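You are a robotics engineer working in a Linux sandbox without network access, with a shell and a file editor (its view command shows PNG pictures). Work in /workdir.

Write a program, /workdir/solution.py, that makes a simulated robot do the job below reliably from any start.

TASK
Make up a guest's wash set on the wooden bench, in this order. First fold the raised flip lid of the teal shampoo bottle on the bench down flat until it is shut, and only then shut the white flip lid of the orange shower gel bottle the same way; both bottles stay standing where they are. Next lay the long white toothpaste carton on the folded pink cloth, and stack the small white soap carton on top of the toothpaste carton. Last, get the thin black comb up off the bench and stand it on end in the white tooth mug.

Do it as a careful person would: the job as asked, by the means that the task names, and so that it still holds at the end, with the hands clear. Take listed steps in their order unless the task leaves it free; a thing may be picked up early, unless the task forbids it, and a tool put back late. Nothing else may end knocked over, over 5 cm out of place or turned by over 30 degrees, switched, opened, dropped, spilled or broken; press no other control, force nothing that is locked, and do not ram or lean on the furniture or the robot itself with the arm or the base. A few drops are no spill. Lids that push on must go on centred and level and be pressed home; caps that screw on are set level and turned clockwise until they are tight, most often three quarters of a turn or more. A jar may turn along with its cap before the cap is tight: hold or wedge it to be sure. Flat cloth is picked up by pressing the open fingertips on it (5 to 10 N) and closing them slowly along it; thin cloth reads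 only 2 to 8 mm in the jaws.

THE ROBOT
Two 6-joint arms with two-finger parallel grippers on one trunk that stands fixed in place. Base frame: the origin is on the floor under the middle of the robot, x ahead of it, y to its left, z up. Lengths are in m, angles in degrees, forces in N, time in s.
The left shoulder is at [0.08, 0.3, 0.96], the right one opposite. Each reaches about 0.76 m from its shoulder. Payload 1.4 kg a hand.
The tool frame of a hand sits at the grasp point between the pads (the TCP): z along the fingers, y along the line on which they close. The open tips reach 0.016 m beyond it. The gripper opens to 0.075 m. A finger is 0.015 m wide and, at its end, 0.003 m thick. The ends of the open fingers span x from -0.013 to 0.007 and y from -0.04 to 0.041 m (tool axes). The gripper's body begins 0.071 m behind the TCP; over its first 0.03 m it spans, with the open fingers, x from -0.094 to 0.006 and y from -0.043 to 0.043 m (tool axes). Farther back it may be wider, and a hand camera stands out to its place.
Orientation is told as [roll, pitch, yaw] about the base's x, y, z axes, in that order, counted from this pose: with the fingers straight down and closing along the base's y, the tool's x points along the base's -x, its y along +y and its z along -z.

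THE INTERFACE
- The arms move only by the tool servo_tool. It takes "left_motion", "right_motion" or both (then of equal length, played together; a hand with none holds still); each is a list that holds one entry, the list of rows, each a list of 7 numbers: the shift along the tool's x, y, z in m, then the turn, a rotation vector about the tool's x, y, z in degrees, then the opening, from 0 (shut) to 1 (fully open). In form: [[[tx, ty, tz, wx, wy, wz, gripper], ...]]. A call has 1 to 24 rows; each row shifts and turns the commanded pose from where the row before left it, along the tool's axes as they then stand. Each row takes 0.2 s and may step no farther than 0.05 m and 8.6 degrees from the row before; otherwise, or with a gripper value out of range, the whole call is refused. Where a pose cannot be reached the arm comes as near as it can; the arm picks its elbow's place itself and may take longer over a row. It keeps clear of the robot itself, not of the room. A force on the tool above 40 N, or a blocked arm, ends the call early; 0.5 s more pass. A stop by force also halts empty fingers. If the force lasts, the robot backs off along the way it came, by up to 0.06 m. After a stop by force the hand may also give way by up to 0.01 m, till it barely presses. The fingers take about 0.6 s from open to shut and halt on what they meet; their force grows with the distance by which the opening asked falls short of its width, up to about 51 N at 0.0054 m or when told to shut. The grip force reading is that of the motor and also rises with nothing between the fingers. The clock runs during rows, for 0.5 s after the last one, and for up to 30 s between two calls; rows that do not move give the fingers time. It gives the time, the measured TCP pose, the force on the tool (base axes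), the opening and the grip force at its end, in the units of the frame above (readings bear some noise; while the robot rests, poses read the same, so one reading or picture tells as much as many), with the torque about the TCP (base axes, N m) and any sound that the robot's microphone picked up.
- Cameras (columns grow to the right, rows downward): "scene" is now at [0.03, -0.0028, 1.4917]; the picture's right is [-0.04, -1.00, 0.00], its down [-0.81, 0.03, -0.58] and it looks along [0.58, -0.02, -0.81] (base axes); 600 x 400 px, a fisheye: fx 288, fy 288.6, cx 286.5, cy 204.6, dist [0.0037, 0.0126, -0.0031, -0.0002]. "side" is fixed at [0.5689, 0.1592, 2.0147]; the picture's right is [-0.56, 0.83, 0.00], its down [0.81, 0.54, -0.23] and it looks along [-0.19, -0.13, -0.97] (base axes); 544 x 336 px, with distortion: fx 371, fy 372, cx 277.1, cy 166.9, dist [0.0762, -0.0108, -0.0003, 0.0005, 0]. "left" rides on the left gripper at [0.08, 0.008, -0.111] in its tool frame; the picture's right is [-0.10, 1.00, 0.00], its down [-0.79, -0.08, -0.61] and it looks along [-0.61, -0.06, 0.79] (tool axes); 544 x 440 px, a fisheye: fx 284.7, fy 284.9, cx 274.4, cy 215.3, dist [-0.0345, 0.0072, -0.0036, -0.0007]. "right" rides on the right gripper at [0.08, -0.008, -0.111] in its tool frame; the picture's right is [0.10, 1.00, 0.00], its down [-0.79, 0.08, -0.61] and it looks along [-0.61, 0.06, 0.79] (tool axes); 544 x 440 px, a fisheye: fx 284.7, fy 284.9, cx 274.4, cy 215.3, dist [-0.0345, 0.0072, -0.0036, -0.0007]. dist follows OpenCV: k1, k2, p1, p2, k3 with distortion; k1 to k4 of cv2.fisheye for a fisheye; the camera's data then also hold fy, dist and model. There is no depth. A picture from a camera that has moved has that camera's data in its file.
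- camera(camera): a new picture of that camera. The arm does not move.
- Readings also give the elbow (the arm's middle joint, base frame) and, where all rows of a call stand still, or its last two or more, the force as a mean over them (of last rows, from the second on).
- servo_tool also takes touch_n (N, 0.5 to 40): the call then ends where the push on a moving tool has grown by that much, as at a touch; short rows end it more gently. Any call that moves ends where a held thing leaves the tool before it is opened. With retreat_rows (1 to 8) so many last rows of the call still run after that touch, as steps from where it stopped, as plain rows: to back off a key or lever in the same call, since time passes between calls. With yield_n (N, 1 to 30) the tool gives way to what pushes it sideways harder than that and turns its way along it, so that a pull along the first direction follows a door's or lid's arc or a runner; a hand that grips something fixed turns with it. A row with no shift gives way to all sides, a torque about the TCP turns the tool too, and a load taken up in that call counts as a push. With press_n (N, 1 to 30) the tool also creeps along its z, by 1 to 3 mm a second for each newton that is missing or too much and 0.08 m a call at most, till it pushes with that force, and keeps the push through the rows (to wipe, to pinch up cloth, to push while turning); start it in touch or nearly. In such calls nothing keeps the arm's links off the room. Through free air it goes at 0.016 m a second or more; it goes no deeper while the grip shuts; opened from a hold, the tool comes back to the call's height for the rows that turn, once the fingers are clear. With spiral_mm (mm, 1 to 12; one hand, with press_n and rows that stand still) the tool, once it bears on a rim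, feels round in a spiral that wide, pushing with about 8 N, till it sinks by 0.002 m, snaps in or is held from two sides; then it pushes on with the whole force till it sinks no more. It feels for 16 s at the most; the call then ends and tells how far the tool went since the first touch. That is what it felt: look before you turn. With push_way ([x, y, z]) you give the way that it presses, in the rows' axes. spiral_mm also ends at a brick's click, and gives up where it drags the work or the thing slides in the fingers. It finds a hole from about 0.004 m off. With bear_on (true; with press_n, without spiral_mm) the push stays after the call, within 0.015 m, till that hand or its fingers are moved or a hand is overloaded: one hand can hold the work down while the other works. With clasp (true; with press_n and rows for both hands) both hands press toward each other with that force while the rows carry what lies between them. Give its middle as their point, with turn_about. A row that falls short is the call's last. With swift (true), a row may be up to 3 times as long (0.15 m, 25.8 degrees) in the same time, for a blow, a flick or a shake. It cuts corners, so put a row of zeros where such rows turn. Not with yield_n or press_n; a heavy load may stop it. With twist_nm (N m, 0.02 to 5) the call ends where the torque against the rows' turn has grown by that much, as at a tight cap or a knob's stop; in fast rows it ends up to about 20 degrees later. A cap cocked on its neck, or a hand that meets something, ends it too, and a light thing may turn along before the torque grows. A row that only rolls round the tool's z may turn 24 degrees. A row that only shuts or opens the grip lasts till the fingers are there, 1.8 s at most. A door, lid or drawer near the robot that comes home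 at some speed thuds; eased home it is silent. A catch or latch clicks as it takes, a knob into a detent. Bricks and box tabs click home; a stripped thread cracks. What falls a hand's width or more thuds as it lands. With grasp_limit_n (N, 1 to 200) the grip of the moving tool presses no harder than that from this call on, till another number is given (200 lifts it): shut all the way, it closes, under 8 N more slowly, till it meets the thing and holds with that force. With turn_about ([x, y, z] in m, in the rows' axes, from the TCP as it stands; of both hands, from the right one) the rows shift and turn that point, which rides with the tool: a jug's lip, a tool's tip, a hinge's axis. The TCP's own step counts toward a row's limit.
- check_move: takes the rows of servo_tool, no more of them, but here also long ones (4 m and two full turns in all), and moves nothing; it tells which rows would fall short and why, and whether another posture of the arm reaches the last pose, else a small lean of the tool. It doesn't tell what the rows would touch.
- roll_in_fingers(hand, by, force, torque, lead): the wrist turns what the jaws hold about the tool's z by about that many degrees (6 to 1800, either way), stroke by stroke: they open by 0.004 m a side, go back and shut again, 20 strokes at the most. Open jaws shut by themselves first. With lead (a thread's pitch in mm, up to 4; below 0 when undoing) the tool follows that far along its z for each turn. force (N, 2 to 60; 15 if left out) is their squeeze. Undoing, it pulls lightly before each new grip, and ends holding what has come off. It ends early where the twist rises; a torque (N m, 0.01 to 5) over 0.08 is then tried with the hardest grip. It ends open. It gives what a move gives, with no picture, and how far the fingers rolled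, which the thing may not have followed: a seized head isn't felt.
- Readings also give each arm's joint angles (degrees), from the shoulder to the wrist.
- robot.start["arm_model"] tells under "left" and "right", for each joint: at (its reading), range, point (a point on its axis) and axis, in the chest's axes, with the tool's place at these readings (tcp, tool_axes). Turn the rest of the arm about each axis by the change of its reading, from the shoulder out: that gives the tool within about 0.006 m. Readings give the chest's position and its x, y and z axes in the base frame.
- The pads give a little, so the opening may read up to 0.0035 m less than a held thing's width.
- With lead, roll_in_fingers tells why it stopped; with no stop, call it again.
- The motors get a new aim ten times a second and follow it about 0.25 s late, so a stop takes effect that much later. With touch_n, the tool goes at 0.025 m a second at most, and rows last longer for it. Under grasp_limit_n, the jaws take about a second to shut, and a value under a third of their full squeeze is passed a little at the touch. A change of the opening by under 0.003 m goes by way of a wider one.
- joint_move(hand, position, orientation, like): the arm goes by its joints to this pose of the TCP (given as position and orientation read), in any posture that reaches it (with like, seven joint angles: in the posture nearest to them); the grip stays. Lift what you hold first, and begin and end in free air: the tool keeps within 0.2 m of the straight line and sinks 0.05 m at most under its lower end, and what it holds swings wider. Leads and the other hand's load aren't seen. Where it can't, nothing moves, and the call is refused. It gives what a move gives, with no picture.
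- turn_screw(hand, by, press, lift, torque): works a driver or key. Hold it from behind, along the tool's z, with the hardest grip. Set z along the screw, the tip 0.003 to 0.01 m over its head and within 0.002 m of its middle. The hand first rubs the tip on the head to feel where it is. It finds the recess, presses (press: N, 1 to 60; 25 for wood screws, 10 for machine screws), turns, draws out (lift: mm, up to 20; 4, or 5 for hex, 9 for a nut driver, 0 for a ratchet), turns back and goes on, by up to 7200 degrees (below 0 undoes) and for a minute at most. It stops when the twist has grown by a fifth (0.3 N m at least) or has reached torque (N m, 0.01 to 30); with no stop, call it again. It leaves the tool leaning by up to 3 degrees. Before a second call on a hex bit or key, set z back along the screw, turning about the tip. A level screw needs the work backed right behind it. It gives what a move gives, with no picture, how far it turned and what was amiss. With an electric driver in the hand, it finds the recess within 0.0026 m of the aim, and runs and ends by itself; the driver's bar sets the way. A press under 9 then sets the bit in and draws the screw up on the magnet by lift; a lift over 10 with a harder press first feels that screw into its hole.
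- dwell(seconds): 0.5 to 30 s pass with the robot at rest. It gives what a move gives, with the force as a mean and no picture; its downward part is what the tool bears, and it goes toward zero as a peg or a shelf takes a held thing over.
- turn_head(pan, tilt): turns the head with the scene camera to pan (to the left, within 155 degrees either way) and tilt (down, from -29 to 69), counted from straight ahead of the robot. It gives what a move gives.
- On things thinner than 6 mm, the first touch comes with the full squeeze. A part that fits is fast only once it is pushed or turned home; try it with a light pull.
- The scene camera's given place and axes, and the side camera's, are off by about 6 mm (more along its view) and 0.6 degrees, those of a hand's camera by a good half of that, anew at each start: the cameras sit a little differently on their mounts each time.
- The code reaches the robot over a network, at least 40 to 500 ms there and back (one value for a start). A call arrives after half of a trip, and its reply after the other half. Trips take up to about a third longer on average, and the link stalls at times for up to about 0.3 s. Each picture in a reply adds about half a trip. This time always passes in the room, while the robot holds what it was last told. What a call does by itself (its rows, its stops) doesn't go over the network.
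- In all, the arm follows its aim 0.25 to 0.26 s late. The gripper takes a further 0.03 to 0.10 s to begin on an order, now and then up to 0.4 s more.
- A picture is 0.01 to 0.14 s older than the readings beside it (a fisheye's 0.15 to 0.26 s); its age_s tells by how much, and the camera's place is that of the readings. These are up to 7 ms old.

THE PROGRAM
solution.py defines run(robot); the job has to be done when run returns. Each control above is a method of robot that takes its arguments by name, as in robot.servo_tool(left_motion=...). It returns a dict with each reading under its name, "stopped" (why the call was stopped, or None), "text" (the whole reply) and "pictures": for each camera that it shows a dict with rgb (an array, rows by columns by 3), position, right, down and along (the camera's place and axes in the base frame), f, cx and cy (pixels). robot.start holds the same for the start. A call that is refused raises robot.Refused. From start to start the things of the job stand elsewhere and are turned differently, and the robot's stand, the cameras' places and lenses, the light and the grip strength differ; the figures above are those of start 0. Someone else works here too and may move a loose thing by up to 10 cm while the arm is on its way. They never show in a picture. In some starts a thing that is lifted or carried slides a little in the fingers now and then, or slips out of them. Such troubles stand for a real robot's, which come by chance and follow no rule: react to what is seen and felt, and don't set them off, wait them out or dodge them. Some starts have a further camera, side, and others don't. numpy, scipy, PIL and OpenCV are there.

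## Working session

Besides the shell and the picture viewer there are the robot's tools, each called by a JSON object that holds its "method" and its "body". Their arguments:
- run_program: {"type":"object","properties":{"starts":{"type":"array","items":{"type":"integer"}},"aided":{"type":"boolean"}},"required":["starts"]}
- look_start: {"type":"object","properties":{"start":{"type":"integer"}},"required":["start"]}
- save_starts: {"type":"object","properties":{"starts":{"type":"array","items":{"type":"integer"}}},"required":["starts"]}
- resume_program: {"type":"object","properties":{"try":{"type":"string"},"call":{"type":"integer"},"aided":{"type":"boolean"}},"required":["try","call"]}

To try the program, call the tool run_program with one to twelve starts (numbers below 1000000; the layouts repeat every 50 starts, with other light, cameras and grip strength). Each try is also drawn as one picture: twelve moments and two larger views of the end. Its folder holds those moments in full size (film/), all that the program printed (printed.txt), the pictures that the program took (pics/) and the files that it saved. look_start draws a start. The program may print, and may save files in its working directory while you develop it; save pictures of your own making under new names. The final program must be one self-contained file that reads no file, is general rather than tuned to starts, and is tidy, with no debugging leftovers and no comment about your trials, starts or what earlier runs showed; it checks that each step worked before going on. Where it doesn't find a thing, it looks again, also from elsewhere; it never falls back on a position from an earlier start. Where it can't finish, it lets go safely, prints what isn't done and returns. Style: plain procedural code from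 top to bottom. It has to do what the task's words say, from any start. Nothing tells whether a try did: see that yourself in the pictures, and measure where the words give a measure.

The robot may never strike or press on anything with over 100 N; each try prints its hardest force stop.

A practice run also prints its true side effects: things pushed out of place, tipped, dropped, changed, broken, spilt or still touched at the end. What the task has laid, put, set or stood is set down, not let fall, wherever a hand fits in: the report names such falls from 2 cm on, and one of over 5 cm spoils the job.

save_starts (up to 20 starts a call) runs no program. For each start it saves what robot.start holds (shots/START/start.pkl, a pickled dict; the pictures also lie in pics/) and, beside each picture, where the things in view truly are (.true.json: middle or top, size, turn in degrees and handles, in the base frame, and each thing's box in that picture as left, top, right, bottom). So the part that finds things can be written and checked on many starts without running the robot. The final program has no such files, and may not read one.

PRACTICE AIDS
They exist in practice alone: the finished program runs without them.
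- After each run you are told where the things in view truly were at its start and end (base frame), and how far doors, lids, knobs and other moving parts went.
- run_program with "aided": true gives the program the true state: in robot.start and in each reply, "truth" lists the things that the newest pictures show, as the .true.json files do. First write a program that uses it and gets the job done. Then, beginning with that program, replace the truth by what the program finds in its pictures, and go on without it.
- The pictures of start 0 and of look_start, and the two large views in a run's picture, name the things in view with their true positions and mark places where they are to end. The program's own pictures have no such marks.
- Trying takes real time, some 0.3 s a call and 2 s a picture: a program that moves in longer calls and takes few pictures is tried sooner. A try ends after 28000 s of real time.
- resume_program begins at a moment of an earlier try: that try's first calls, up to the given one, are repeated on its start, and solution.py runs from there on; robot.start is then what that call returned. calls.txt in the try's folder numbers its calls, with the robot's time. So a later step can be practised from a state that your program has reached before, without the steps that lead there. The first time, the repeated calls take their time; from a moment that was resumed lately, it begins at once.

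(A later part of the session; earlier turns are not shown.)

View /workdir/view/a.png

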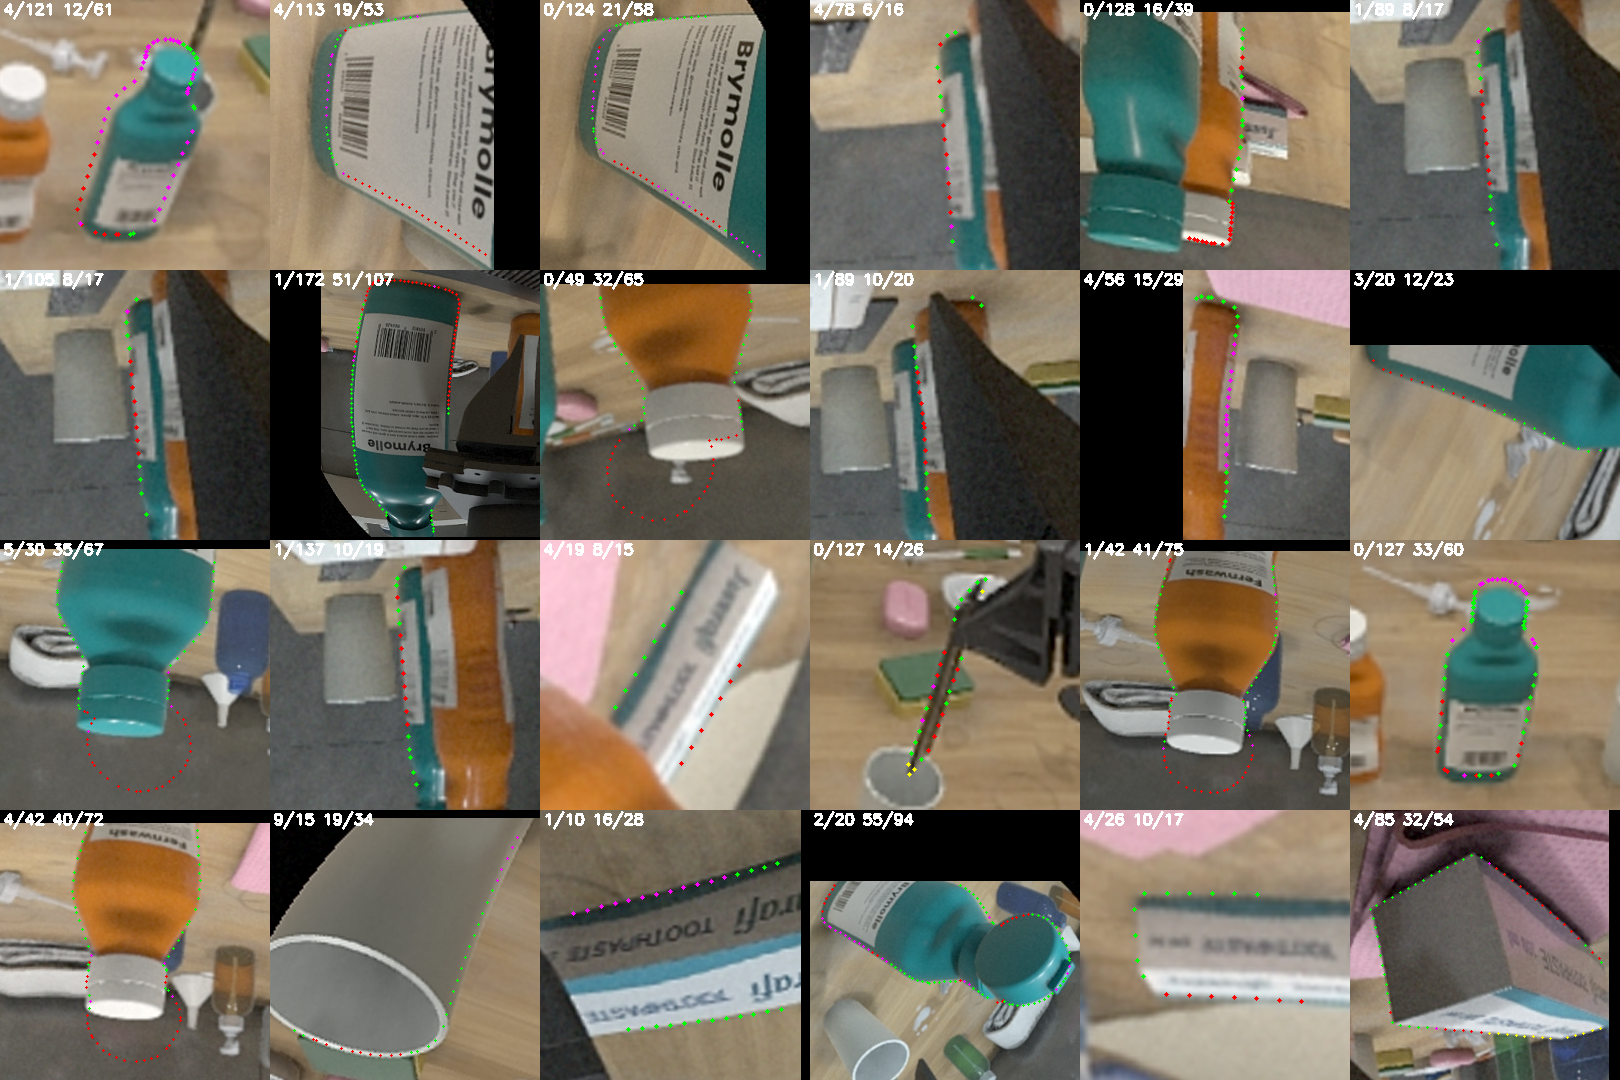

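```bash
cd /workdir && cat mk.sh && wc -l src/*.py && cat src/a_model.py src/b_belief.py
```

```text
#!/bin/sh
cd /workdir
if [ "$1" = final ]; then cat src/?_*.py > solution.py; else cat src/?_*.py dev/hooks.py > solution.py; fi
python -c "import ast;ast.parse(open('solution.py').read())" && wc -l solution.py
  214 src/a_model.py
  165 src/b_belief.py
  294 src/c_vision.py
  245 src/d_plan.py
  158 src/e_move.py
  331 src/f_task.py
 1407 total
"""Make up a guest's wash set: shut two flip lids, stack two cartons on the cloth, stand the comb in the mug.

The outlines of the things in the pictures feed one Kalman filter, which holds where the things are and how
far the arms and cameras lie from their readings. Grasps and paths are chosen against that model of the bench.
Poses are 4 x 4 matrices in the base frame; lengths are in metres and angles in radians.
"""
import copy
import itertools

import cv2
import numpy as np
from scipy.spatial import ConvexHull
from scipy.spatial.transform import Rotation

HANDS = ("left", "right")
DEG = np.pi / 180
BENCH_TOP = 0.85
FULL_GAP = 0.075
X, Y, Z = 0, 1, 2


# ---------------------------------------------------------------- poses

def shift(x=0.0, y=0.0, z=0.0):
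    offset = np.stack(np.broadcast_arrays(x, y, z), -1)
    pose = np.tile(np.eye(4), offset.shape[:-1] + (1, 1))
    pose[..., :3, 3] = offset
    return pose


def turn(axis, angle):
    i, j = (axis + 1) % 3, (axis + 2) % 3
    pose = np.tile(np.eye(4), np.shape(angle) + (1, 1))
    pose[..., i, i] = pose[..., j, j] = np.cos(angle)
    pose[..., j, i], pose[..., i, j] = np.sin(angle), -np.sin(angle)
    return pose


def inverse(pose):
    return np.linalg.inv(pose)


def placed(pose, points):
    return points @ np.swapaxes(pose[..., :3, :3], -1, -2) + pose[..., None, :3, 3]


def length(vectors):
    return np.sqrt(np.einsum("...i,...i", vectors, vectors))


def unit(vectors):
    return vectors / (length(vectors)[..., None] + 1e-12)


def heading(pose):
    return np.arctan2(pose[..., 1, 0], pose[..., 0, 0])


def difference(start, end):
    """The shift and the rotation vector from one pose to another, in the axes of the first."""
    step = inverse(start) @ end
    return step[..., :3, 3], Rotation.from_matrix(step[..., :3, :3]).as_rotvec()


def combinations(*values):
    return np.array(list(itertools.product(*values)), float).T


DOWN = turn(Y, np.pi)


# ---------------------------------------------------------------- the arms' geometry

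SHOULDER = {"left": shift(0.06, 0.3, 0.96), "right": shift(0.06, -0.3, 0.96)}
OFFSET, UPPER_ARM, FOREARM, WRIST = 0.02, 0.264, 0.2523, 0.0738
JOINTS = ((shift(), Z), (shift(x=OFFSET), Y), (shift(z=UPPER_ARM), Y), (shift(z=FOREARM), Y),
          (shift(z=WRIST), X), (shift(), Z))
FLANGE = shift(0.044, 0.0, 0.1668)
LOWEST = np.array([-140, -88, 18, -74, -88, -118]) * DEG
HIGHEST = np.array([140, 118, 161, 101.7, 88, 118]) * DEG
PARKED = {"left": np.array([70, 0, 85, 85, 0, 0]) * DEG, "right": np.array([-70, 0, 85, 85, 0, 0]) * DEG}


def links(hand, joints):
    """The frames of the six links, then that of the tool."""
    frames, frame = [], SHOULDER[hand]
    for i, (offset, axis) in enumerate(JOINTS):
        frame = frame @ offset @ turn(axis, joints[..., i])
        frames.append(frame)
    return frames + [frame @ FLANGE]


def joints_for(hand, pose):
    """The joint angles for a tool pose; one that lies too far gives a straight elbow."""
    wrist = inverse(SHOULDER[hand]) @ pose @ inverse(FLANGE)
    azimuth = np.arctan2(wrist[..., 1, 3], wrist[..., 0, 3])
    wrist = turn(Z, -azimuth) @ wrist
    pitch = np.arctan2(wrist[..., 0, 2], wrist[..., 2, 2]) % (2 * np.pi)
    yaw = -np.arcsin(np.clip(wrist[..., 1, 2], -1, 1))
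    roll = heading(turn(X, -yaw) @ turn(Y, -pitch) @ wrist)
    out = wrist[..., 0, 3] - OFFSET - WRIST * np.sin(pitch)
    up = wrist[..., 2, 3] - WRIST * np.cos(pitch)
    bend = np.clip((out ** 2 + up ** 2 - UPPER_ARM ** 2 - FOREARM ** 2) / (2 * UPPER_ARM * FOREARM), -1, 1)
    elbow = np.arccos(bend)
    shoulder = np.arctan2(out, up) - np.arctan2(FOREARM * np.sin(elbow), UPPER_ARM + FOREARM * bend)
    return np.stack([azimuth, shoulder, elbow, pitch - shoulder - elbow, yaw, roll], -1)


def joint_room(joints):
    return np.minimum(joints - LOWEST, HIGHEST - joints).min(-1)


def joint_twists(hand, joints):
    """What a unit turn of each joint does to the tool: rows of (shift at the base's origin, turn)."""
    frames = links(hand, joints)
    axes = np.stack([frame[..., :3, axis] for frame, (_, axis) in zip(frames, JOINTS)], -2)
    origins = np.stack([frame[..., :3, 3] for frame in frames[:6]], -2)
    return np.concatenate([np.cross(origins, axes), axes], -1)


def weight_levers(hand, joints):
    """The lever of the hand's weight about each joint, which is what makes the joint sag."""
    twists = joint_twists(hand, joints)
    middle = placed(links(hand, joints)[-1], np.array([[-0.044, 0.0, -0.11]]))
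    return -(twists[..., :3] + np.cross(twists[..., 3:], middle))[..., Z]


# ---------------------------------------------------------------- shapes, as convex solids

def block(xs, ys, zs):
    return combinations(xs, ys, zs).T


def box(size_x, size_y, height, corner=0.0):
    xs, ys, inset = np.array([-size_x, size_x]) / 2, np.array([-size_y, size_y]) / 2, np.array([corner, -corner])
    return np.concatenate([block(xs, ys + inset, (0, height)), block(xs + inset, ys, (0, height))])


def drum(*rings):
    """Points on level rings, each given as (height, radius along x, radius along y, squareness)."""
    angles = np.arange(24) * np.pi / 12
    circle = np.stack([np.cos(angles), np.sin(angles)], -1)
    return np.concatenate([np.c_[np.sign(circle) * abs(circle) ** (2 / power) * [along_x, along_y], np.full(24, z)]
                           for z, along_x, along_y, power in rings])


def solid(points, colour=None, radius=0.0):
    """The hull of some points grown by a radius: its planes, its edges in short pieces, and points all over it."""
    points = np.array(points, float)
    ball = unit(block(*[(-1, 0, 1)] * 3))
    hull = ConvexHull((points[:, None] + radius * ball).reshape(-1, 3) if radius else points)
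    ends, faces = [], []
    for face, corner in itertools.product(range(len(hull.simplices)), range(3)):
        other = hull.neighbors[face, corner]
        if colour and other > face and not np.allclose(hull.equations[face], hull.equations[other], atol=1e-6):
            a, b = hull.points[np.delete(hull.simplices[face], corner)]
            marks = np.linspace(a, b, 2 + int(length(b - a) / 0.02))
            ends += list(zip(marks, marks[1:]))
            faces += [hull.equations[[face, other]]] * (len(marks) - 1)
    between = np.linspace(points[:, None], points[None], 16).reshape(-1, 3)
    skin = np.concatenate([np.unique(points, axis=0),
                           between[np.unique(np.round(between / 0.018), axis=0, return_index=True)[1]]])
    middle = (hull.min_bound + hull.max_bound) / 2
    return {"colour": colour, "radius": radius, "planes": np.unique(hull.equations.round(5), axis=0),
            "ends": np.array(ends), "faces": np.array(faces), "skin": skin,
            "middle": middle, "size": length(hull.points - middle).max()}


SHAMPOO, GEL, CLOTH, MUG = "shampoo bottle", "shower gel bottle", "pink cloth", "tooth mug"
PASTE, SOAP, COMB, BENCH = "toothpaste carton", "soap carton", "comb", "bench"
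THINGS = (SHAMPOO, GEL, CLOTH, MUG, COMB, PASTE, SOAP)

# A thing's own frame lies in the middle of its foot. A bottle's hinge is on its -x side.
SIZE = {SHAMPOO: (0.044, 0.076, 0.196), GEL: (0.042, 0.068, 0.177), CLOTH: (0.161, 0.168, 0.02),
        MUG: (0.057, 0.057, 0.1), PASTE: (0.185, 0.042, 0.038), SOAP: (0.092, 0.062, 0.034),
        COMB: (0.175, 0.04, 0.004)}
CAP_RADIUS = {SHAMPOO: 0.0203, GEL: 0.0197}
SHAPES = {
    SHAMPOO: [solid(drum((0.0, 0.019, 0.035, 2.6), (0.006, 0.022, 0.0374, 2.6), (0.14, 0.022, 0.0374, 2.6),
                         (0.15, 0.021, 0.0345, 2.5), (0.16, 0.0195, 0.028, 2.3), (0.172, 0.018, 0.02, 2)), "teal"),
              solid(drum((0.17, 0.0195, 0.0195, 2), (0.181, 0.0203, 0.0203, 2), (0.196, 0.0203, 0.0203, 2)), "teal")],
    GEL: [solid(drum((0.0, 0.018, 0.031, 2.6), (0.006, 0.021, 0.0337, 2.6), (0.035, 0.021, 0.0337, 2.6),
                     (0.073, 0.02, 0.03, 2.6)), "orange"),
          solid(drum((0.07, 0.02, 0.03, 2.6), (0.105, 0.021, 0.0337, 2.6), (0.12, 0.021, 0.0333, 2.6),
                     (0.13, 0.02, 0.0303, 2.5), (0.15, 0.018, 0.0207, 2.1), (0.162, 0.0165, 0.0165, 2)), "orange"),
          solid(drum((0.162, 0.0197, 0.0197, 2), (0.177, 0.0197, 0.0197, 2)), "bright")],
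    CLOTH: [solid(box(0.156, 0.163, 0.017), "pink")],
    MUG: [solid(drum((0.0, 0.0285, 0.0285, 2), (0.1, 0.035, 0.035, 2)), "white")],
    PASTE: [solid(box(*SIZE[PASTE]), "white")],
    SOAP: [solid(box(0.0905, 0.0605, 0.0335, corner=0.003), "white")],
    COMB: [solid(box(*SIZE[COMB]), "black")],
    BENCH: [solid(block((0.0, 0.5), (-0.55, 0.55), (-0.03, 0.0)), "wood")],
}
LIDS = {name: solid(drum((0.0, radius, radius, 2), (0.009, radius, radius, 2)) + [radius, 0, 0], colour)
        for (name, radius), colour in zip(CAP_RADIUS.items(), ("teal", "bright"))}
HINGES = {name: shift(-radius, 0.0, SIZE[name][Z]) for name, radius in CAP_RADIUS.items()}
LID_OPEN = 110 * DEG

FINGERTIP = np.array([[0.006, 0, 0.016], [0.005, 0.002, 0.016], [-0.005, 0, 0.016], [-0.005, 0.002, 0.016],
                      [0.007, 0, 0.01], [0.007, 0.003, 0.01], [-0.009, 0, 0.012],
                      [0.007, 0, -0.012], [0.007, 0.007, -0.012], [-0.027, 0, -0.012], [-0.027, 0.005, -0.012]])
FINGER_ROOT = np.concatenate([FINGERTIP[-4:], block((-0.088, 0.007), (0.0, 0.024), (-0.062, -0.05))])
FINGERS = [(side, solid(points * [1, side, 1], colour))
           for side in (-1, 1) for points, colour in ((FINGERTIP, "dark"), (FINGER_ROOT, None))]
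LINK_SHAPES = [(1, solid([[0, 0, 0], [0, 0, UPPER_ARM]], radius=0.055)),
               (2, solid([[0, 0, 0], [-0.04, 0, 0.06], [0, 0, FOREARM]], radius=0.045)),
               (3, solid([[0, 0, 0], [-0.055, 0, 0.02], [-0.068, 0, WRIST], [0, 0, WRIST]], radius=0.038)),
               (6, solid([[-0.044, 0, -0.17], [-0.044, 0, -0.11]], radius=0.033)),
               (6, solid(block((-0.094, 0.006), (-0.043, 0.043), (-0.085, -0.06)))),
               (6, solid(block((-0.096, -0.07), (-0.016, 0.016), (-0.102, -0.085)))),
               (6, solid([[0.088, -0.008, -0.122], [0.088, 0.008, -0.122], [0.0, 0, -0.125]], radius=0.022))]
TRUNK = solid(block((-0.2, 0.1), (-0.18, 0.18), (0.0, 1.4)))


# ---------------------------------------------------------------- what the robot believes

# A body has seven unknowns: its shift, its turn, and how much wider than its shape it looks.
# An arm has eighteen: for each joint a fixed error, a sag under weight, and play that changes as it moves.
BODIES = THINGS + (BENCH, "scene", "left", "right", "left fingers", "right fingers")
SLOTS = {name: 7 * i + np.arange(7) for i, name in enumerate(BODIES)}
ARM_SLOTS = {hand: 7 * len(BODIES) + 18 * i + np.arange(18) for i, hand in enumerate(HANDS)}
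UNKNOWNS = 7 * len(BODIES) + 36
JOINT_PLAY = 0.25 * DEG
SAG = np.array([1e-4, 0.015, 0.02, 0.08, 0.15, 1e-4])
ROUGHNESS = {CLOTH: 0.004, SHAMPOO: 0.0004, GEL: 0.0006, COMB: 0.0003}
SHADED_FOOT = 0.0012

# How unsure a pose is: shifts along and turns about the axes of the base, or of the hand that holds the thing.
JUST_FOUND = (0.012, 0.012, 0.0005, 0.3 * DEG, 0.3 * DEG, 8 * DEG)
DISTURBED = (0.012, 0.012, 0.005, 5 * DEG, 5 * DEG, 8 * DEG)
SET_DOWN = (0.005, 0.005, 0.004, 2 * DEG, 2 * DEG, 3 * DEG)
IN_FINGERS = (0.008, 0.0015, 0.008, 2 * DEG, 6 * DEG, 2 * DEG)

belief = {}
arms = {}
cameras = {}
terrain = {}


def read_pose(reply, hand):
    roll, pitch, yaw = np.radians(reply[hand + "_orientation"])
    return shift(*reply[hand + "_position"]) @ turn(Z, yaw) @ turn(Y, pitch) @ turn(X, roll) @ DOWN


def read_camera(picture):
    pose = shift(*picture["position"])
    pose[:3, :3] = Rotation.from_matrix(np.array([picture[key] for key in ("right", "down", "along")]).T).as_matrix()
    return pose


def put(name, pose, doubt, holder=None):
    """Take a body to be at this pose, in the base frame or a hand's, and forget what was known of its place."""
    slots = SLOTS[name][:6]
    belief["pose"][name], belief["holder"][name] = pose.copy(), holder
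    belief["cov"][slots, :] = belief["cov"][:, slots] = 0
    belief["cov"][slots, slots] = np.square(doubt)


def blur(name, distance, angle):
    slots = SLOTS[name][:6]
    belief["cov"][slots, slots] += np.square([distance] * 3 + [angle] * 3)


def begin(start):
    belief.update(pose={}, holder={}, lid={SHAMPOO: LID_OPEN, GEL: LID_OPEN}, missing=set(THINGS), handled=set(),
                  wider=dict.fromkeys(BODIES, 0.0), joint={hand: np.zeros(18) for hand in HANDS},
                  cov=np.eye(UNKNOWNS) * 0.0007 ** 2)
    terrain.update(height=np.zeros(TERRAIN_GRID.shape[:2]), views=[])
    cameras["scene"] = {"mount": read_camera(start["pictures"]["scene"]), "tints": 0}
    put("scene", cameras["scene"]["mount"], [0.006] * 3 + [0.6 * DEG] * 3)
    for hand in HANDS:
        pose = read_pose(start, hand)
        joints = joints_for(hand, pose)
        arms[hand] = {"joints": joints, "aim": joints, "droop": np.zeros(6), "way": np.zeros(6),
                      "opening": 1.0, "gap": start[hand + "_finger_gap"]}
        cameras[hand] = {"mount": inverse(pose) @ read_camera(start["pictures"][hand]), "tints": 0}
        put(hand, cameras[hand]["mount"], [0.0035] * 3 + [0.4 * DEG] * 3, hand)
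        put(hand + " fingers", shift(), [0.001, 0.0002, 0.001] + [0.1 * DEG] * 3, hand)
        slots = ARM_SLOTS[hand]
        belief["cov"][slots, slots] = np.square(np.r_[[1.5 * DEG] * 6, SAG, [JOINT_PLAY] * 6])


def joint_error(hand, joints):
    fixed, sag, play = belief["joint"][hand].reshape(3, 6)
    return fixed + sag * weight_levers(hand, joints) + play


def true_joints(hand):
    return arms[hand]["joints"] + joint_error(hand, arms[hand]["joints"])


def tool(hand):
    return links(hand, true_joints(hand))[-1]


def pose_of(name):
    holder = belief["holder"][name]
    return tool(holder) @ belief["pose"][name] if holder else belief["pose"][name]


def held_by(hand):
    return next((name for name in THINGS if belief["holder"].get(name) == hand), None)


def note_joints(hand, pose):
    """Take in a new reading of the tool's pose. What was known of the play fades as the joints turn."""
    joints = joints_for(hand, pose)
    kept = np.exp(-abs(joints - arms[hand]["joints"]).max() / 0.6)
    slots = ARM_SLOTS[hand][12:]
    belief["joint"][hand][12:] *= kept
    belief["cov"][slots, :] *= kept
    belief["cov"][:, slots] *= kept
    belief["cov"][slots, slots] += (1 - kept ** 2) * JOINT_PLAY ** 2
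    arms[hand]["joints"] = joints


def twists_of(name):
    """How a body moves with each unknown: a column of (shift at the base's origin, turn) for each."""
    twists, holder = np.zeros((6, UNKNOWNS)), belief["holder"][name]
    axes = tool(holder)[:3, :3] if holder else np.eye(3)
    twists[:3, SLOTS[name][:3]] = axes
    twists[:, SLOTS[name][3:6]] = np.r_[np.cross(pose_of(name)[:3, 3], axes.T).T, axes]
    if holder:
        by_joint = joint_twists(holder, true_joints(holder)).T
        levers = weight_levers(holder, arms[holder]["joints"])
        twists[:, ARM_SLOTS[holder]] = np.c_[by_joint, by_joint * levers, by_joint]
    return twists


def correct(change):
    for name, pose in belief["pose"].items():
        part = change[SLOTS[name]]
        pose[:3, 3] += part[:3]
        pose[:3, :3] = Rotation.from_rotvec(part[3:6]).as_matrix() @ pose[:3, :3]
        belief["wider"][name] += part[6]
    for hand in HANDS:
        belief["joint"][hand] += change[ARM_SLOTS[hand]]


def thing_solids(leave_out=()):
    """The things whose place is known, as (owner, solid, pose)."""
    items = []
    for name in THINGS:
        if name in belief["pose"] and name not in leave_out:
            pose = pose_of(name)
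            items += [(name, part, pose) for part in SHAPES[name]]
            if name in LIDS:
                items.append((name, LIDS[name], pose @ HINGES[name] @ turn(Y, -belief["lid"][name])))
    return items


def finger_solids(hand, pose, gap):
    return [(hand + " fingers", part, pose @ shift(y=side * gap / 2)) for side, part in FINGERS]


def link_solids(hand, frames):
    return [(hand + " arm", part, frames[link]) for link, part in LINK_SHAPES]


def robot_solids(camera):
    """The parts of the robot that can stand in a camera's view."""
    items = []
    for hand in HANDS:
        parts = link_solids(hand, links(hand, true_joints(hand)))
        items += parts[:-1] if hand == camera else parts
        items += finger_solids(hand, pose_of(hand + " fingers"), arms[hand]["gap"])
    return items


def lies_over(name, point, margin=0.0):
    local = placed(inverse(pose_of(name)), point[None])[0]
    return bool(np.all(abs(local[:2]) < np.array(SIZE[name][:2]) / 2 + margin))


def surface_under(point):
    on_cloth = CLOTH in belief["pose"] and lies_over(CLOTH, point)
    return BENCH_TOP + SIZE[CLOTH][Z] * on_cloth
```

```bash
cd /workdir && cat src/c_vision.py
```

```text
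# ---------------------------------------------------------------- pictures

WOOD_TINT = np.array([0.195, -0.28])
TERRAIN_GRID = np.dstack(np.meshgrid(np.arange(0.25, 1.0, 0.01), np.arange(-0.6, 0.6, 0.01), BENCH_TOP, indexing="ij"))

# The colours that a thing shows at some heights above its foot.
COLUMNS = {SHAMPOO: ((0.0, "not wood"), (0.06, "not wood"), (0.12, "teal"), (0.16, "teal")),
           GEL: ((0.0, "not wood"), (0.05, "not wood"), (0.1, "orange"), (0.135, "orange")),
           CLOTH: ((0.005, "pink"), (0.015, "pink")),
           MUG: ((0.0, "white"), (0.033, "white"), (0.066, "white"), (0.1, "white")),
           PASTE: ((0.0, "white"), (0.019, "white"), (0.038, "printed")),
           SOAP: ((0.0, "white"), (0.017, "white"), (0.034, "printed")),
           COMB: ((0.002, "black"),)}


def ramp(value, low, high):
    return np.clip((value - low) / (high - low), 0, 1)


def colour_maps(camera, rgb):
    """How much each pixel looks like each colour, with the camera's cast judged by the grey room and the wood."""
    logs = np.log(cv2.GaussianBlur(rgb, (0, 0), 0.7) + 6)
    tint, light = logs[..., [0, 2]] - logs[..., [1]], logs.mean(2)
    counts = np.histogram2d(*tint[light > np.log(35)].T, bins=160, range=[[-0.8, 0.8]] * 2)[0]
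    cameras[camera]["tints"] = tints = cameras[camera]["tints"] + cv2.GaussianBlur(counts, (0, 0), 2.5) + 1e-3
    paired = (np.sqrt(tints) * np.roll(tints, -np.round(WOOD_TINT * 100).astype(int), (0, 1)))[50:110, 50:110]
    tint -= (np.array(np.unravel_index(paired.argmax(), paired.shape)) - 29.5) / 100
    warm = tint @ WOOD_TINT / (WOOD_TINT @ WOOD_TINT)
    rosy = tint @ [-WOOD_TINT[1], WOOD_TINT[0]] / (WOOD_TINT @ WOOD_TINT)
    wood = ramp(warm, 0.35, 0.75) * ramp(warm, 2.2, 1.6) * ramp(abs(rosy), 0.7, 0.4)
    lit_wood = light[(wood > 0.9) & (warm > 0.8)]
    light -= np.percentile(lit_wood if lit_wood.size > 500 else light, 70)
    plain = ramp(warm, 0.85, 0.5) * ramp(rosy, 0.7, 0.35)
    teal = ramp(warm, -0.4, -1.2) * ramp(rosy, -0.4, -0.9)
    bright = plain * ramp(light, -0.6, -0.15)
    maps = {"wood": wood, "not wood": 1 - wood, "pink": ramp(rosy, 0.35, 0.8), "bright": bright,
            "white": np.maximum(plain * ramp(light, -1.2, -0.7), teal), "printed": np.maximum(bright, teal),
            "dark": plain * ramp(light, -0.2, -0.7), "black": ramp(warm, 0.98, 0.68) * ramp(light, 0.2, -0.1),
            "teal": np.maximum(teal, 0.45 * bright), "orange": np.maximum(ramp(warm, 1.4, 2.2), 0.45 * bright)}
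    seam = cv2.getStructuringElement(cv2.MORPH_ELLIPSE, (5, 5))
    maps = {colour: cv2.morphologyEx(image.astype(np.float32), cv2.MORPH_CLOSE, seam) for colour, image in maps.items()}
    return dict(maps, light=light.astype(np.float32))


def view_of(camera, picture):
    pose = read_camera(picture)
    if camera in HANDS:
        note_joints(camera, pose @ inverse(cameras[camera]["mount"]))
    elif not np.allclose(pose, cameras[camera]["mount"], atol=0.002):
        moved = pose @ inverse(cameras[camera]["mount"]) @ belief["pose"][camera]
        put(camera, moved, [0.005] * 3 + [0.5 * DEG] * 3)
        cameras[camera]["mount"] = pose
    rgb = picture["rgb"].astype(np.float32)
    return {"camera": camera, "lens": picture, "rgb": rgb, "maps": colour_maps(camera, rgb)}


def project(view, eye, points):
    """The pixels of points through a fisheye lens at the pose eye, and whether they lie in the picture."""
    lens, local = view["lens"], (points - eye[:3, 3]) @ eye[:3, :3]
    angle = np.arctan2(length(local[..., :2]), local[..., Z])
    bent = angle * np.polyval(list(lens["dist"])[::-1] + [1], angle ** 2)
    pixels = unit(local[..., :2]) * bent[..., None] * [lens["f"], lens["fy"]] + [lens["cx"], lens["cy"]]
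    inside = np.all((pixels > 4) & (pixels < np.array(view["rgb"].shape[1::-1]) - 5), -1)
    return pixels, inside & (angle < 57 * DEG)


def sample(image, pixels):
    return cv2.remap(image, pixels.astype(np.float32), None, cv2.INTER_LINEAR, borderMode=cv2.BORDER_REPLICATE)


def crosses(part, pose, origin, points, margin, beyond):
    """Whether the sight lines from an origin to points, or on beyond them, pass through a solid grown by a margin."""
    origin, rays = (origin - pose[:3, 3]) @ pose[:3, :3], (points - origin) @ pose[:3, :3]
    margin, beyond = np.broadcast_to(margin, rays.shape[:-1]), np.broadcast_to(beyond, rays.shape[:-1])
    middle = part["middle"] - origin
    hit = middle @ middle - (unit(rays) @ middle) ** 2 < (part["size"] + 2 * abs(margin)) ** 2
    normals = part["planes"][:, :3].T
    slopes = rays[hit] @ normals + 1e-12
    meets = (margin[hit][:, None] - origin @ normals - part["planes"][:, 3]) / slopes
    enter, leave = np.where(slopes < 0, meets, 0).max(1, initial=0), np.where(slopes > 0, meets, 9).min(1, initial=9)
    hit[hit] = (enter < leave) & ((enter < 1) | beyond[hit])
    return hit


def covered(origin, points, items, margin, beyond=False):
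    hits = [crosses(part, pose, origin, points, margin, beyond) for _, part, pose in items]
    return np.any(hits + [np.zeros(points.shape[:-1], bool)], 0)


def silhouette(part, pose, origin):
    """Points on a solid's outline as seen from an origin, about a degree apart, with the way outward at each."""
    facing = part["faces"] @ inverse(pose) @ np.r_[origin, 1] > 0
    a, b = placed(pose, part["ends"][facing[:, 0] != facing[:, 1]].swapaxes(0, 1))
    spans = length(np.cross(unit(a - origin), unit(b - origin))) + 1e-9
    spacing = min(0.02, spans.sum() / 40 + 1e-3)
    marks = np.arange(spacing / 2, spans.sum(), spacing)
    edge = np.searchsorted(np.cumsum(spans), marks)
    points = b[edge] + (a - b)[edge] * ((np.cumsum(spans)[edge] - marks) / spans[edge])[:, None]
    outward = unit(np.cross((b - a)[edge], points - origin))
    middle = placed(pose, part["middle"][None])
    return points, outward * np.sign(((points - middle) * outward).sum(1))[:, None]


def outlines(view):
    """The points on the bodies' outlines that lie in view, and which of them ought to stand out from their ground."""
    camera = view["camera"]
    eye = pose_of(camera)
    items = thing_solids() + robot_solids(camera) + [(BENCH, SHAPES[BENCH][0], pose_of(BENCH))]
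    shown = [(owner, part["colour"], *silhouette(part, pose, eye[:3, 3])) for owner, part, pose in items
             if owner in THINGS + (BENCH, camera + " fingers") and part["colour"]]
    owners, colours = (np.concatenate([np.full(len(entry[2]), entry[i]) for entry in shown]) for i in (0, 1))
    points, outward = (np.concatenate([entry[i] for entry in shown]) for i in (2, 3))
    keep = project(view, eye, points)[1]
    keep &= (owners != BENCH) | (placed(inverse(pose_of(BENCH)), points)[:, X] < 1e-4)
    rays = points - eye[:3, 3]
    ground = eye[:3, 3] + rays * ((BENCH_TOP - eye[Z, 3]) / np.minimum(rays[:, Z], -1e-6))[:, None]
    ground = placed(inverse(pose_of(BENCH)), ground)
    on_wood = (ground[:, X] > 0.008) & (ground[:, X] < 0.45) & (abs(ground[:, Y]) < 0.6)
    for owner, part, pose in items:
        if owner not in (BENCH, CLOTH):
            own = owners == owner
            keep &= ~crosses(part, pose, eye[:3, 3], points, np.where(own, -0.0004, 0.003), own)
            on_wood &= own | ~crosses(part, pose, eye[:3, 3], points, 0.003, True)
    plain = on_wood | np.isin(colours, ("teal", "orange", "pink", "bright"))
    return owners[keep], colours[keep], points[keep], outward[keep], plain[keep]


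def find_edges(view, colours, pixels, normals, reach):
    """How far along its normal, within reach, each outline point's colour ends, and whether it does."""
    def across(image, where, steps):
        line = pixels[where, None] + normals[where, None] * steps[..., None]
        sideways = normals[where, None, ::-1] * [1, -1]
        return sum(sample(image, line + k * sideways) for k in (-1.5, 0, 1.5)) / 3

    steps = np.arange(-int(reach.max()) - 4, int(reach.max()) + 5)
    profiles = np.zeros((len(pixels), len(steps)))
    for colour in set(colours):
        profiles[colours == colour] = across(view["maps"][colour], colours == colour, steps)
    fall = sum(np.roll(profiles, k, 1) - np.roll(profiles, -k, 1) for k in (1, 2, 3)) / 3
    nearness = abs(steps) / (reach[:, None] + 1)
    best = np.argmax(fall * np.exp(-nearness ** 2 / 2) * (nearness <= 1), 1)
    offsets, fine = steps[best].astype(float), np.linspace(-2.5, 2.5, 11)
    for _ in range(2):
        shades = across(view["rgb"], slice(None), offsets[:, None] + fine)
        change = shades[:, -1:] - shades[:, :1]
        outside = ((shades - shades[:, :1]) * change).sum(2) / (length(change) ** 2 + 1e-6)
        offsets += 2.5 - np.trapezoid(np.clip(outside, 0, 1), fine, axis=1)
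    return offsets, (fall[np.arange(len(best)), best] > 0.28) & (length(change[:, 0]) > 10)


def fit(view):
    """Correct the belief by a picture. Gives, for each body, how many outline points match and how many should."""
    camera, information, total = view["camera"], np.linalg.inv(belief["cov"]), np.zeros(UNKNOWNS)
    for widest in (40, 28, 18, 11, 7, 4, 3):
        owners, colours, points, outward, plain = outlines(view)
        if not len(points):
            return dict.fromkeys(BODIES, (0, 0))
        eye = pose_of(camera)
        pixels = project(view, eye, points)[0]
        along, away = (project(view, eye, points + 1e-5 * way)[0] - pixels
                       for way in (unit(np.cross(outward, points - eye[:3, 3])), outward))
        normals = unit(along[:, ::-1] * [1, -1])
        scale = (normals * away).sum(1) / 1e-5
        normals, scale = normals * np.sign(scale)[:, None], abs(scale)
        slopes, wider, rough = np.zeros((len(points), UNKNOWNS)), np.zeros(len(points)), np.zeros(len(points))
        for name in set(owners):
            own = owners == name
            slopes[own] = np.c_[outward[own], np.cross(points[own], outward[own])] @ (twists_of(name) - twists_of(camera))
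            slopes[own, SLOTS[name][6]] = 1
            at_foot = placed(inverse(pose_of(name)), points[own])[:, Z] < 0.004
            wider[own] = belief["wider"][name]
            rough[own] = ROUGHNESS.get(name, 0.0) + SHADED_FOOT * (at_foot & (colours[own] == "white"))
        slopes, wider, rough = slopes * scale[:, None], wider * scale, rough * scale
        reach = np.clip(3 * np.sqrt(((slopes @ belief["cov"]) * slopes).sum(1)), 3, widest) + 2 * rough
        offsets, found = find_edges(view, colours, pixels + normals * wider[:, None], normals, reach)
        scatter, change = np.maximum(reach / 5, 0.7) + rough, np.zeros(UNKNOWNS)
        for _ in range(6):
            weights = found / (scatter ** 2 + (offsets - slopes @ change) ** 2) / 4
            curvature = information + slopes.T @ (slopes * weights[:, None])
            change = np.linalg.solve(curvature, slopes.T @ (weights * offsets) - information @ total)
        total += change
        correct(change)
    belief["cov"] = np.linalg.inv(curvature)
    matched = found & (abs(offsets - slopes @ change) < 1.2 + 0.0004 * scale + 1.5 * rough)
    view['dbg'] = (pixels, matched, plain, found, owners)  #DBG
    return {name: (int(matched[owners == name].sum()), int((matched | plain)[owners == name].sum())) for name in BODIES}


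def search(view, name, xs, ys):
    """The likeliest poses, within these ranges of x and y, at which a thing could stand in a picture."""
    cell, eye = 0.004, pose_of(view["camera"])
    grid = np.dstack(np.meshgrid(np.arange(*xs, cell), np.arange(*ys, cell), BENCH_TOP, indexing="ij"))
    others = thing_solids((name, CLOTH)) + robot_solids(view["camera"])
    if name != CLOTH and CLOTH in belief["pose"]:
        on_cloth = np.all(abs(placed(inverse(pose_of(CLOTH)), grid)[..., :2]) < np.array(SIZE[CLOTH][:2]) / 2, -1)
        grid[on_cloth, Z] += SIZE[CLOTH][Z] / 2
    filled, seen = np.ones(grid.shape[:2]), np.zeros(grid.shape[:2])
    for height, colour in COLUMNS[name]:
        points = grid + [0, 0, height]
        pixels, clear = project(view, eye, points)
        clear[clear] = ~covered(eye[:3, 3], points[clear], others, 0.004, beyond=True)
        filled = np.minimum(filled, np.where(clear, sample(view["maps"][colour], pixels), 1))
        seen += clear / len(COLUMNS[name])
    evidence = (filled - 0.5) * np.where(filled > 0.5, seen, 1) * (grid[..., X] > pose_of(BENCH)[X, 3])
    marks = np.arange(-34, 35) * cell
    patch = np.dstack(np.meshgrid(marks, marks, 0, indexing="ij"))
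    yaws = np.zeros(1) if name in (SHAMPOO, GEL, MUG) else np.arange(-90, 90, 6) * DEG
    scores = []
    for yaw in yaws:
        local = abs(placed(turn(Z, -yaw), patch)[..., :2]) - np.array(SIZE[name][:2]) / 2
        ends, sides = (local[..., X] > 0) & (local[..., Y] < 0), (local[..., X] < 0) & (local[..., Y] > 0)
        inside, near = local.max(-1) < -0.002, (local.max(-1) > 0.003) & (local.max(-1) < 0.015)
        kernel = inside / inside.sum() - sum((rim & near) / (rim & near).sum() for rim in (ends, sides)) / 2
        scores.append(cv2.filter2D(evidence, -1, kernel, borderType=cv2.BORDER_CONSTANT))
    scores, poses = np.array(scores), []
    while len(poses) < 3 and scores.max() > 0.45:
        k, i, j = np.unravel_index(scores.argmax(), scores.shape)
        poses.append(shift(*grid[i, j, :2], surface_under(grid[i, j]) if name != CLOTH else BENCH_TOP) @ turn(Z, yaws[k]))
        scores[:, length(grid - grid[i, j]) < 0.035] = 0
    return poses


def find_bench(view):
    xs = np.arange(0.2, 0.8, 0.003)
    grid = np.dstack(np.meshgrid(xs, np.arange(-0.3, 0.3, 0.005), BENCH_TOP - 0.03, indexing="ij"))
    wood = sample(view["maps"]["wood"], project(view, pose_of(view["camera"]), grid)[0]).mean(1)
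    rise = np.convolve(wood, [1] * 5 + [-1] * 5, "same")
    put(BENCH, shift(xs[rise.argmax()], 0, BENCH_TOP), (0.01, 1e-4, 0.0003, 0.02 * DEG, 0.02 * DEG, 2 * DEG))


def merit(tally):
    return sum(matched - 0.4 * expected for matched, expected in tally.values())


def take_in(view, target=None):
    """Fit a picture, seeking anew each thing that is missing or doesn't match. Gives the things that it confirms."""
    for name in belief["pose"]:
        if name in THINGS and belief["holder"][name]:
            put(name, belief["pose"][name], IN_FINGERS, belief["holder"][name])
        elif name in THINGS:
            blur(name, 0.0001, 0.05 * DEG)
    prior = copy.deepcopy(belief)
    tally = fit(view)
    for name in THINGS:
        matched, expected = tally[name]
        if name in belief["missing"]:
            poses = search(view, name, (0.25, 0.88), (-0.62, 0.62))
        elif belief["holder"][name] or expected < 15 or matched > (0.9 if name == target else 0.6) * expected:
            continue
        else:
            x, y = pose_of(name)[:2, 3]
            poses = [pose_of(name)] + search(view, name, (x - 0.22, x + 0.22), (y - 0.22, y + 0.22))
        for pose in poses:
            best = copy.deepcopy(belief)
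            belief.update(copy.deepcopy(prior))
            put(name, pose, DISTURBED if name in belief["handled"] else JUST_FOUND)
            start = copy.deepcopy(belief)
            trial = fit(view)
            if confirmed(trial, name) and merit(trial) > merit(tally) + 3 + 0.08 * trial[name][1]:
                prior, tally = start, trial
            else:
                belief.update(best)
    if merit(tally) <= 0:
        belief.update(prior)
        return set()
    seen = {name for name in THINGS if confirmed(tally, name)}
    belief["missing"] -= seen
    belief["missing"] |= {name for name in THINGS if tally[name][1] >= 25 and tally[name][0] < 0.25 * tally[name][1]
                          and not belief["holder"][name]}
    return seen


def confirmed(tally, name):
    matched, expected = tally[name]
    return matched >= max(10, 0.5 * expected)


def map_clutter(views):
    """The height of whatever else stands on the bench: all that no picture shows to be bare or a known thing."""
    levels = np.arange(0.005, 0.26, 0.02)
    filled, seen = np.ones((len(levels),) + TERRAIN_GRID.shape[:2], bool), False
    for view, eye, robot_parts in views:
        for level, height in enumerate(levels):
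            points = TERRAIN_GRID + [0, 0, height]
            pixels, clear = project(view, eye, points)
            clear[clear] = ~covered(eye[:3, 3], points[clear], robot_parts, 0.01)
            explained = covered(eye[:3, 3], points, thing_solids(), 0.01, beyond=True)
            filled[level] &= ~(clear & (explained | (sample(view["maps"]["wood"], pixels) > 0.5)))
            seen = seen | (clear & (level == 0))
    standing = seen & (TERRAIN_GRID[..., X] > pose_of(BENCH)[X, 3] + 0.02)
    height = (np.cumprod(filled, 0).sum(0) * 0.02 * standing).astype(np.float32)
    terrain["height"] = cv2.dilate(cv2.erode(height, np.ones((3, 3))), np.ones((5, 5)))
```

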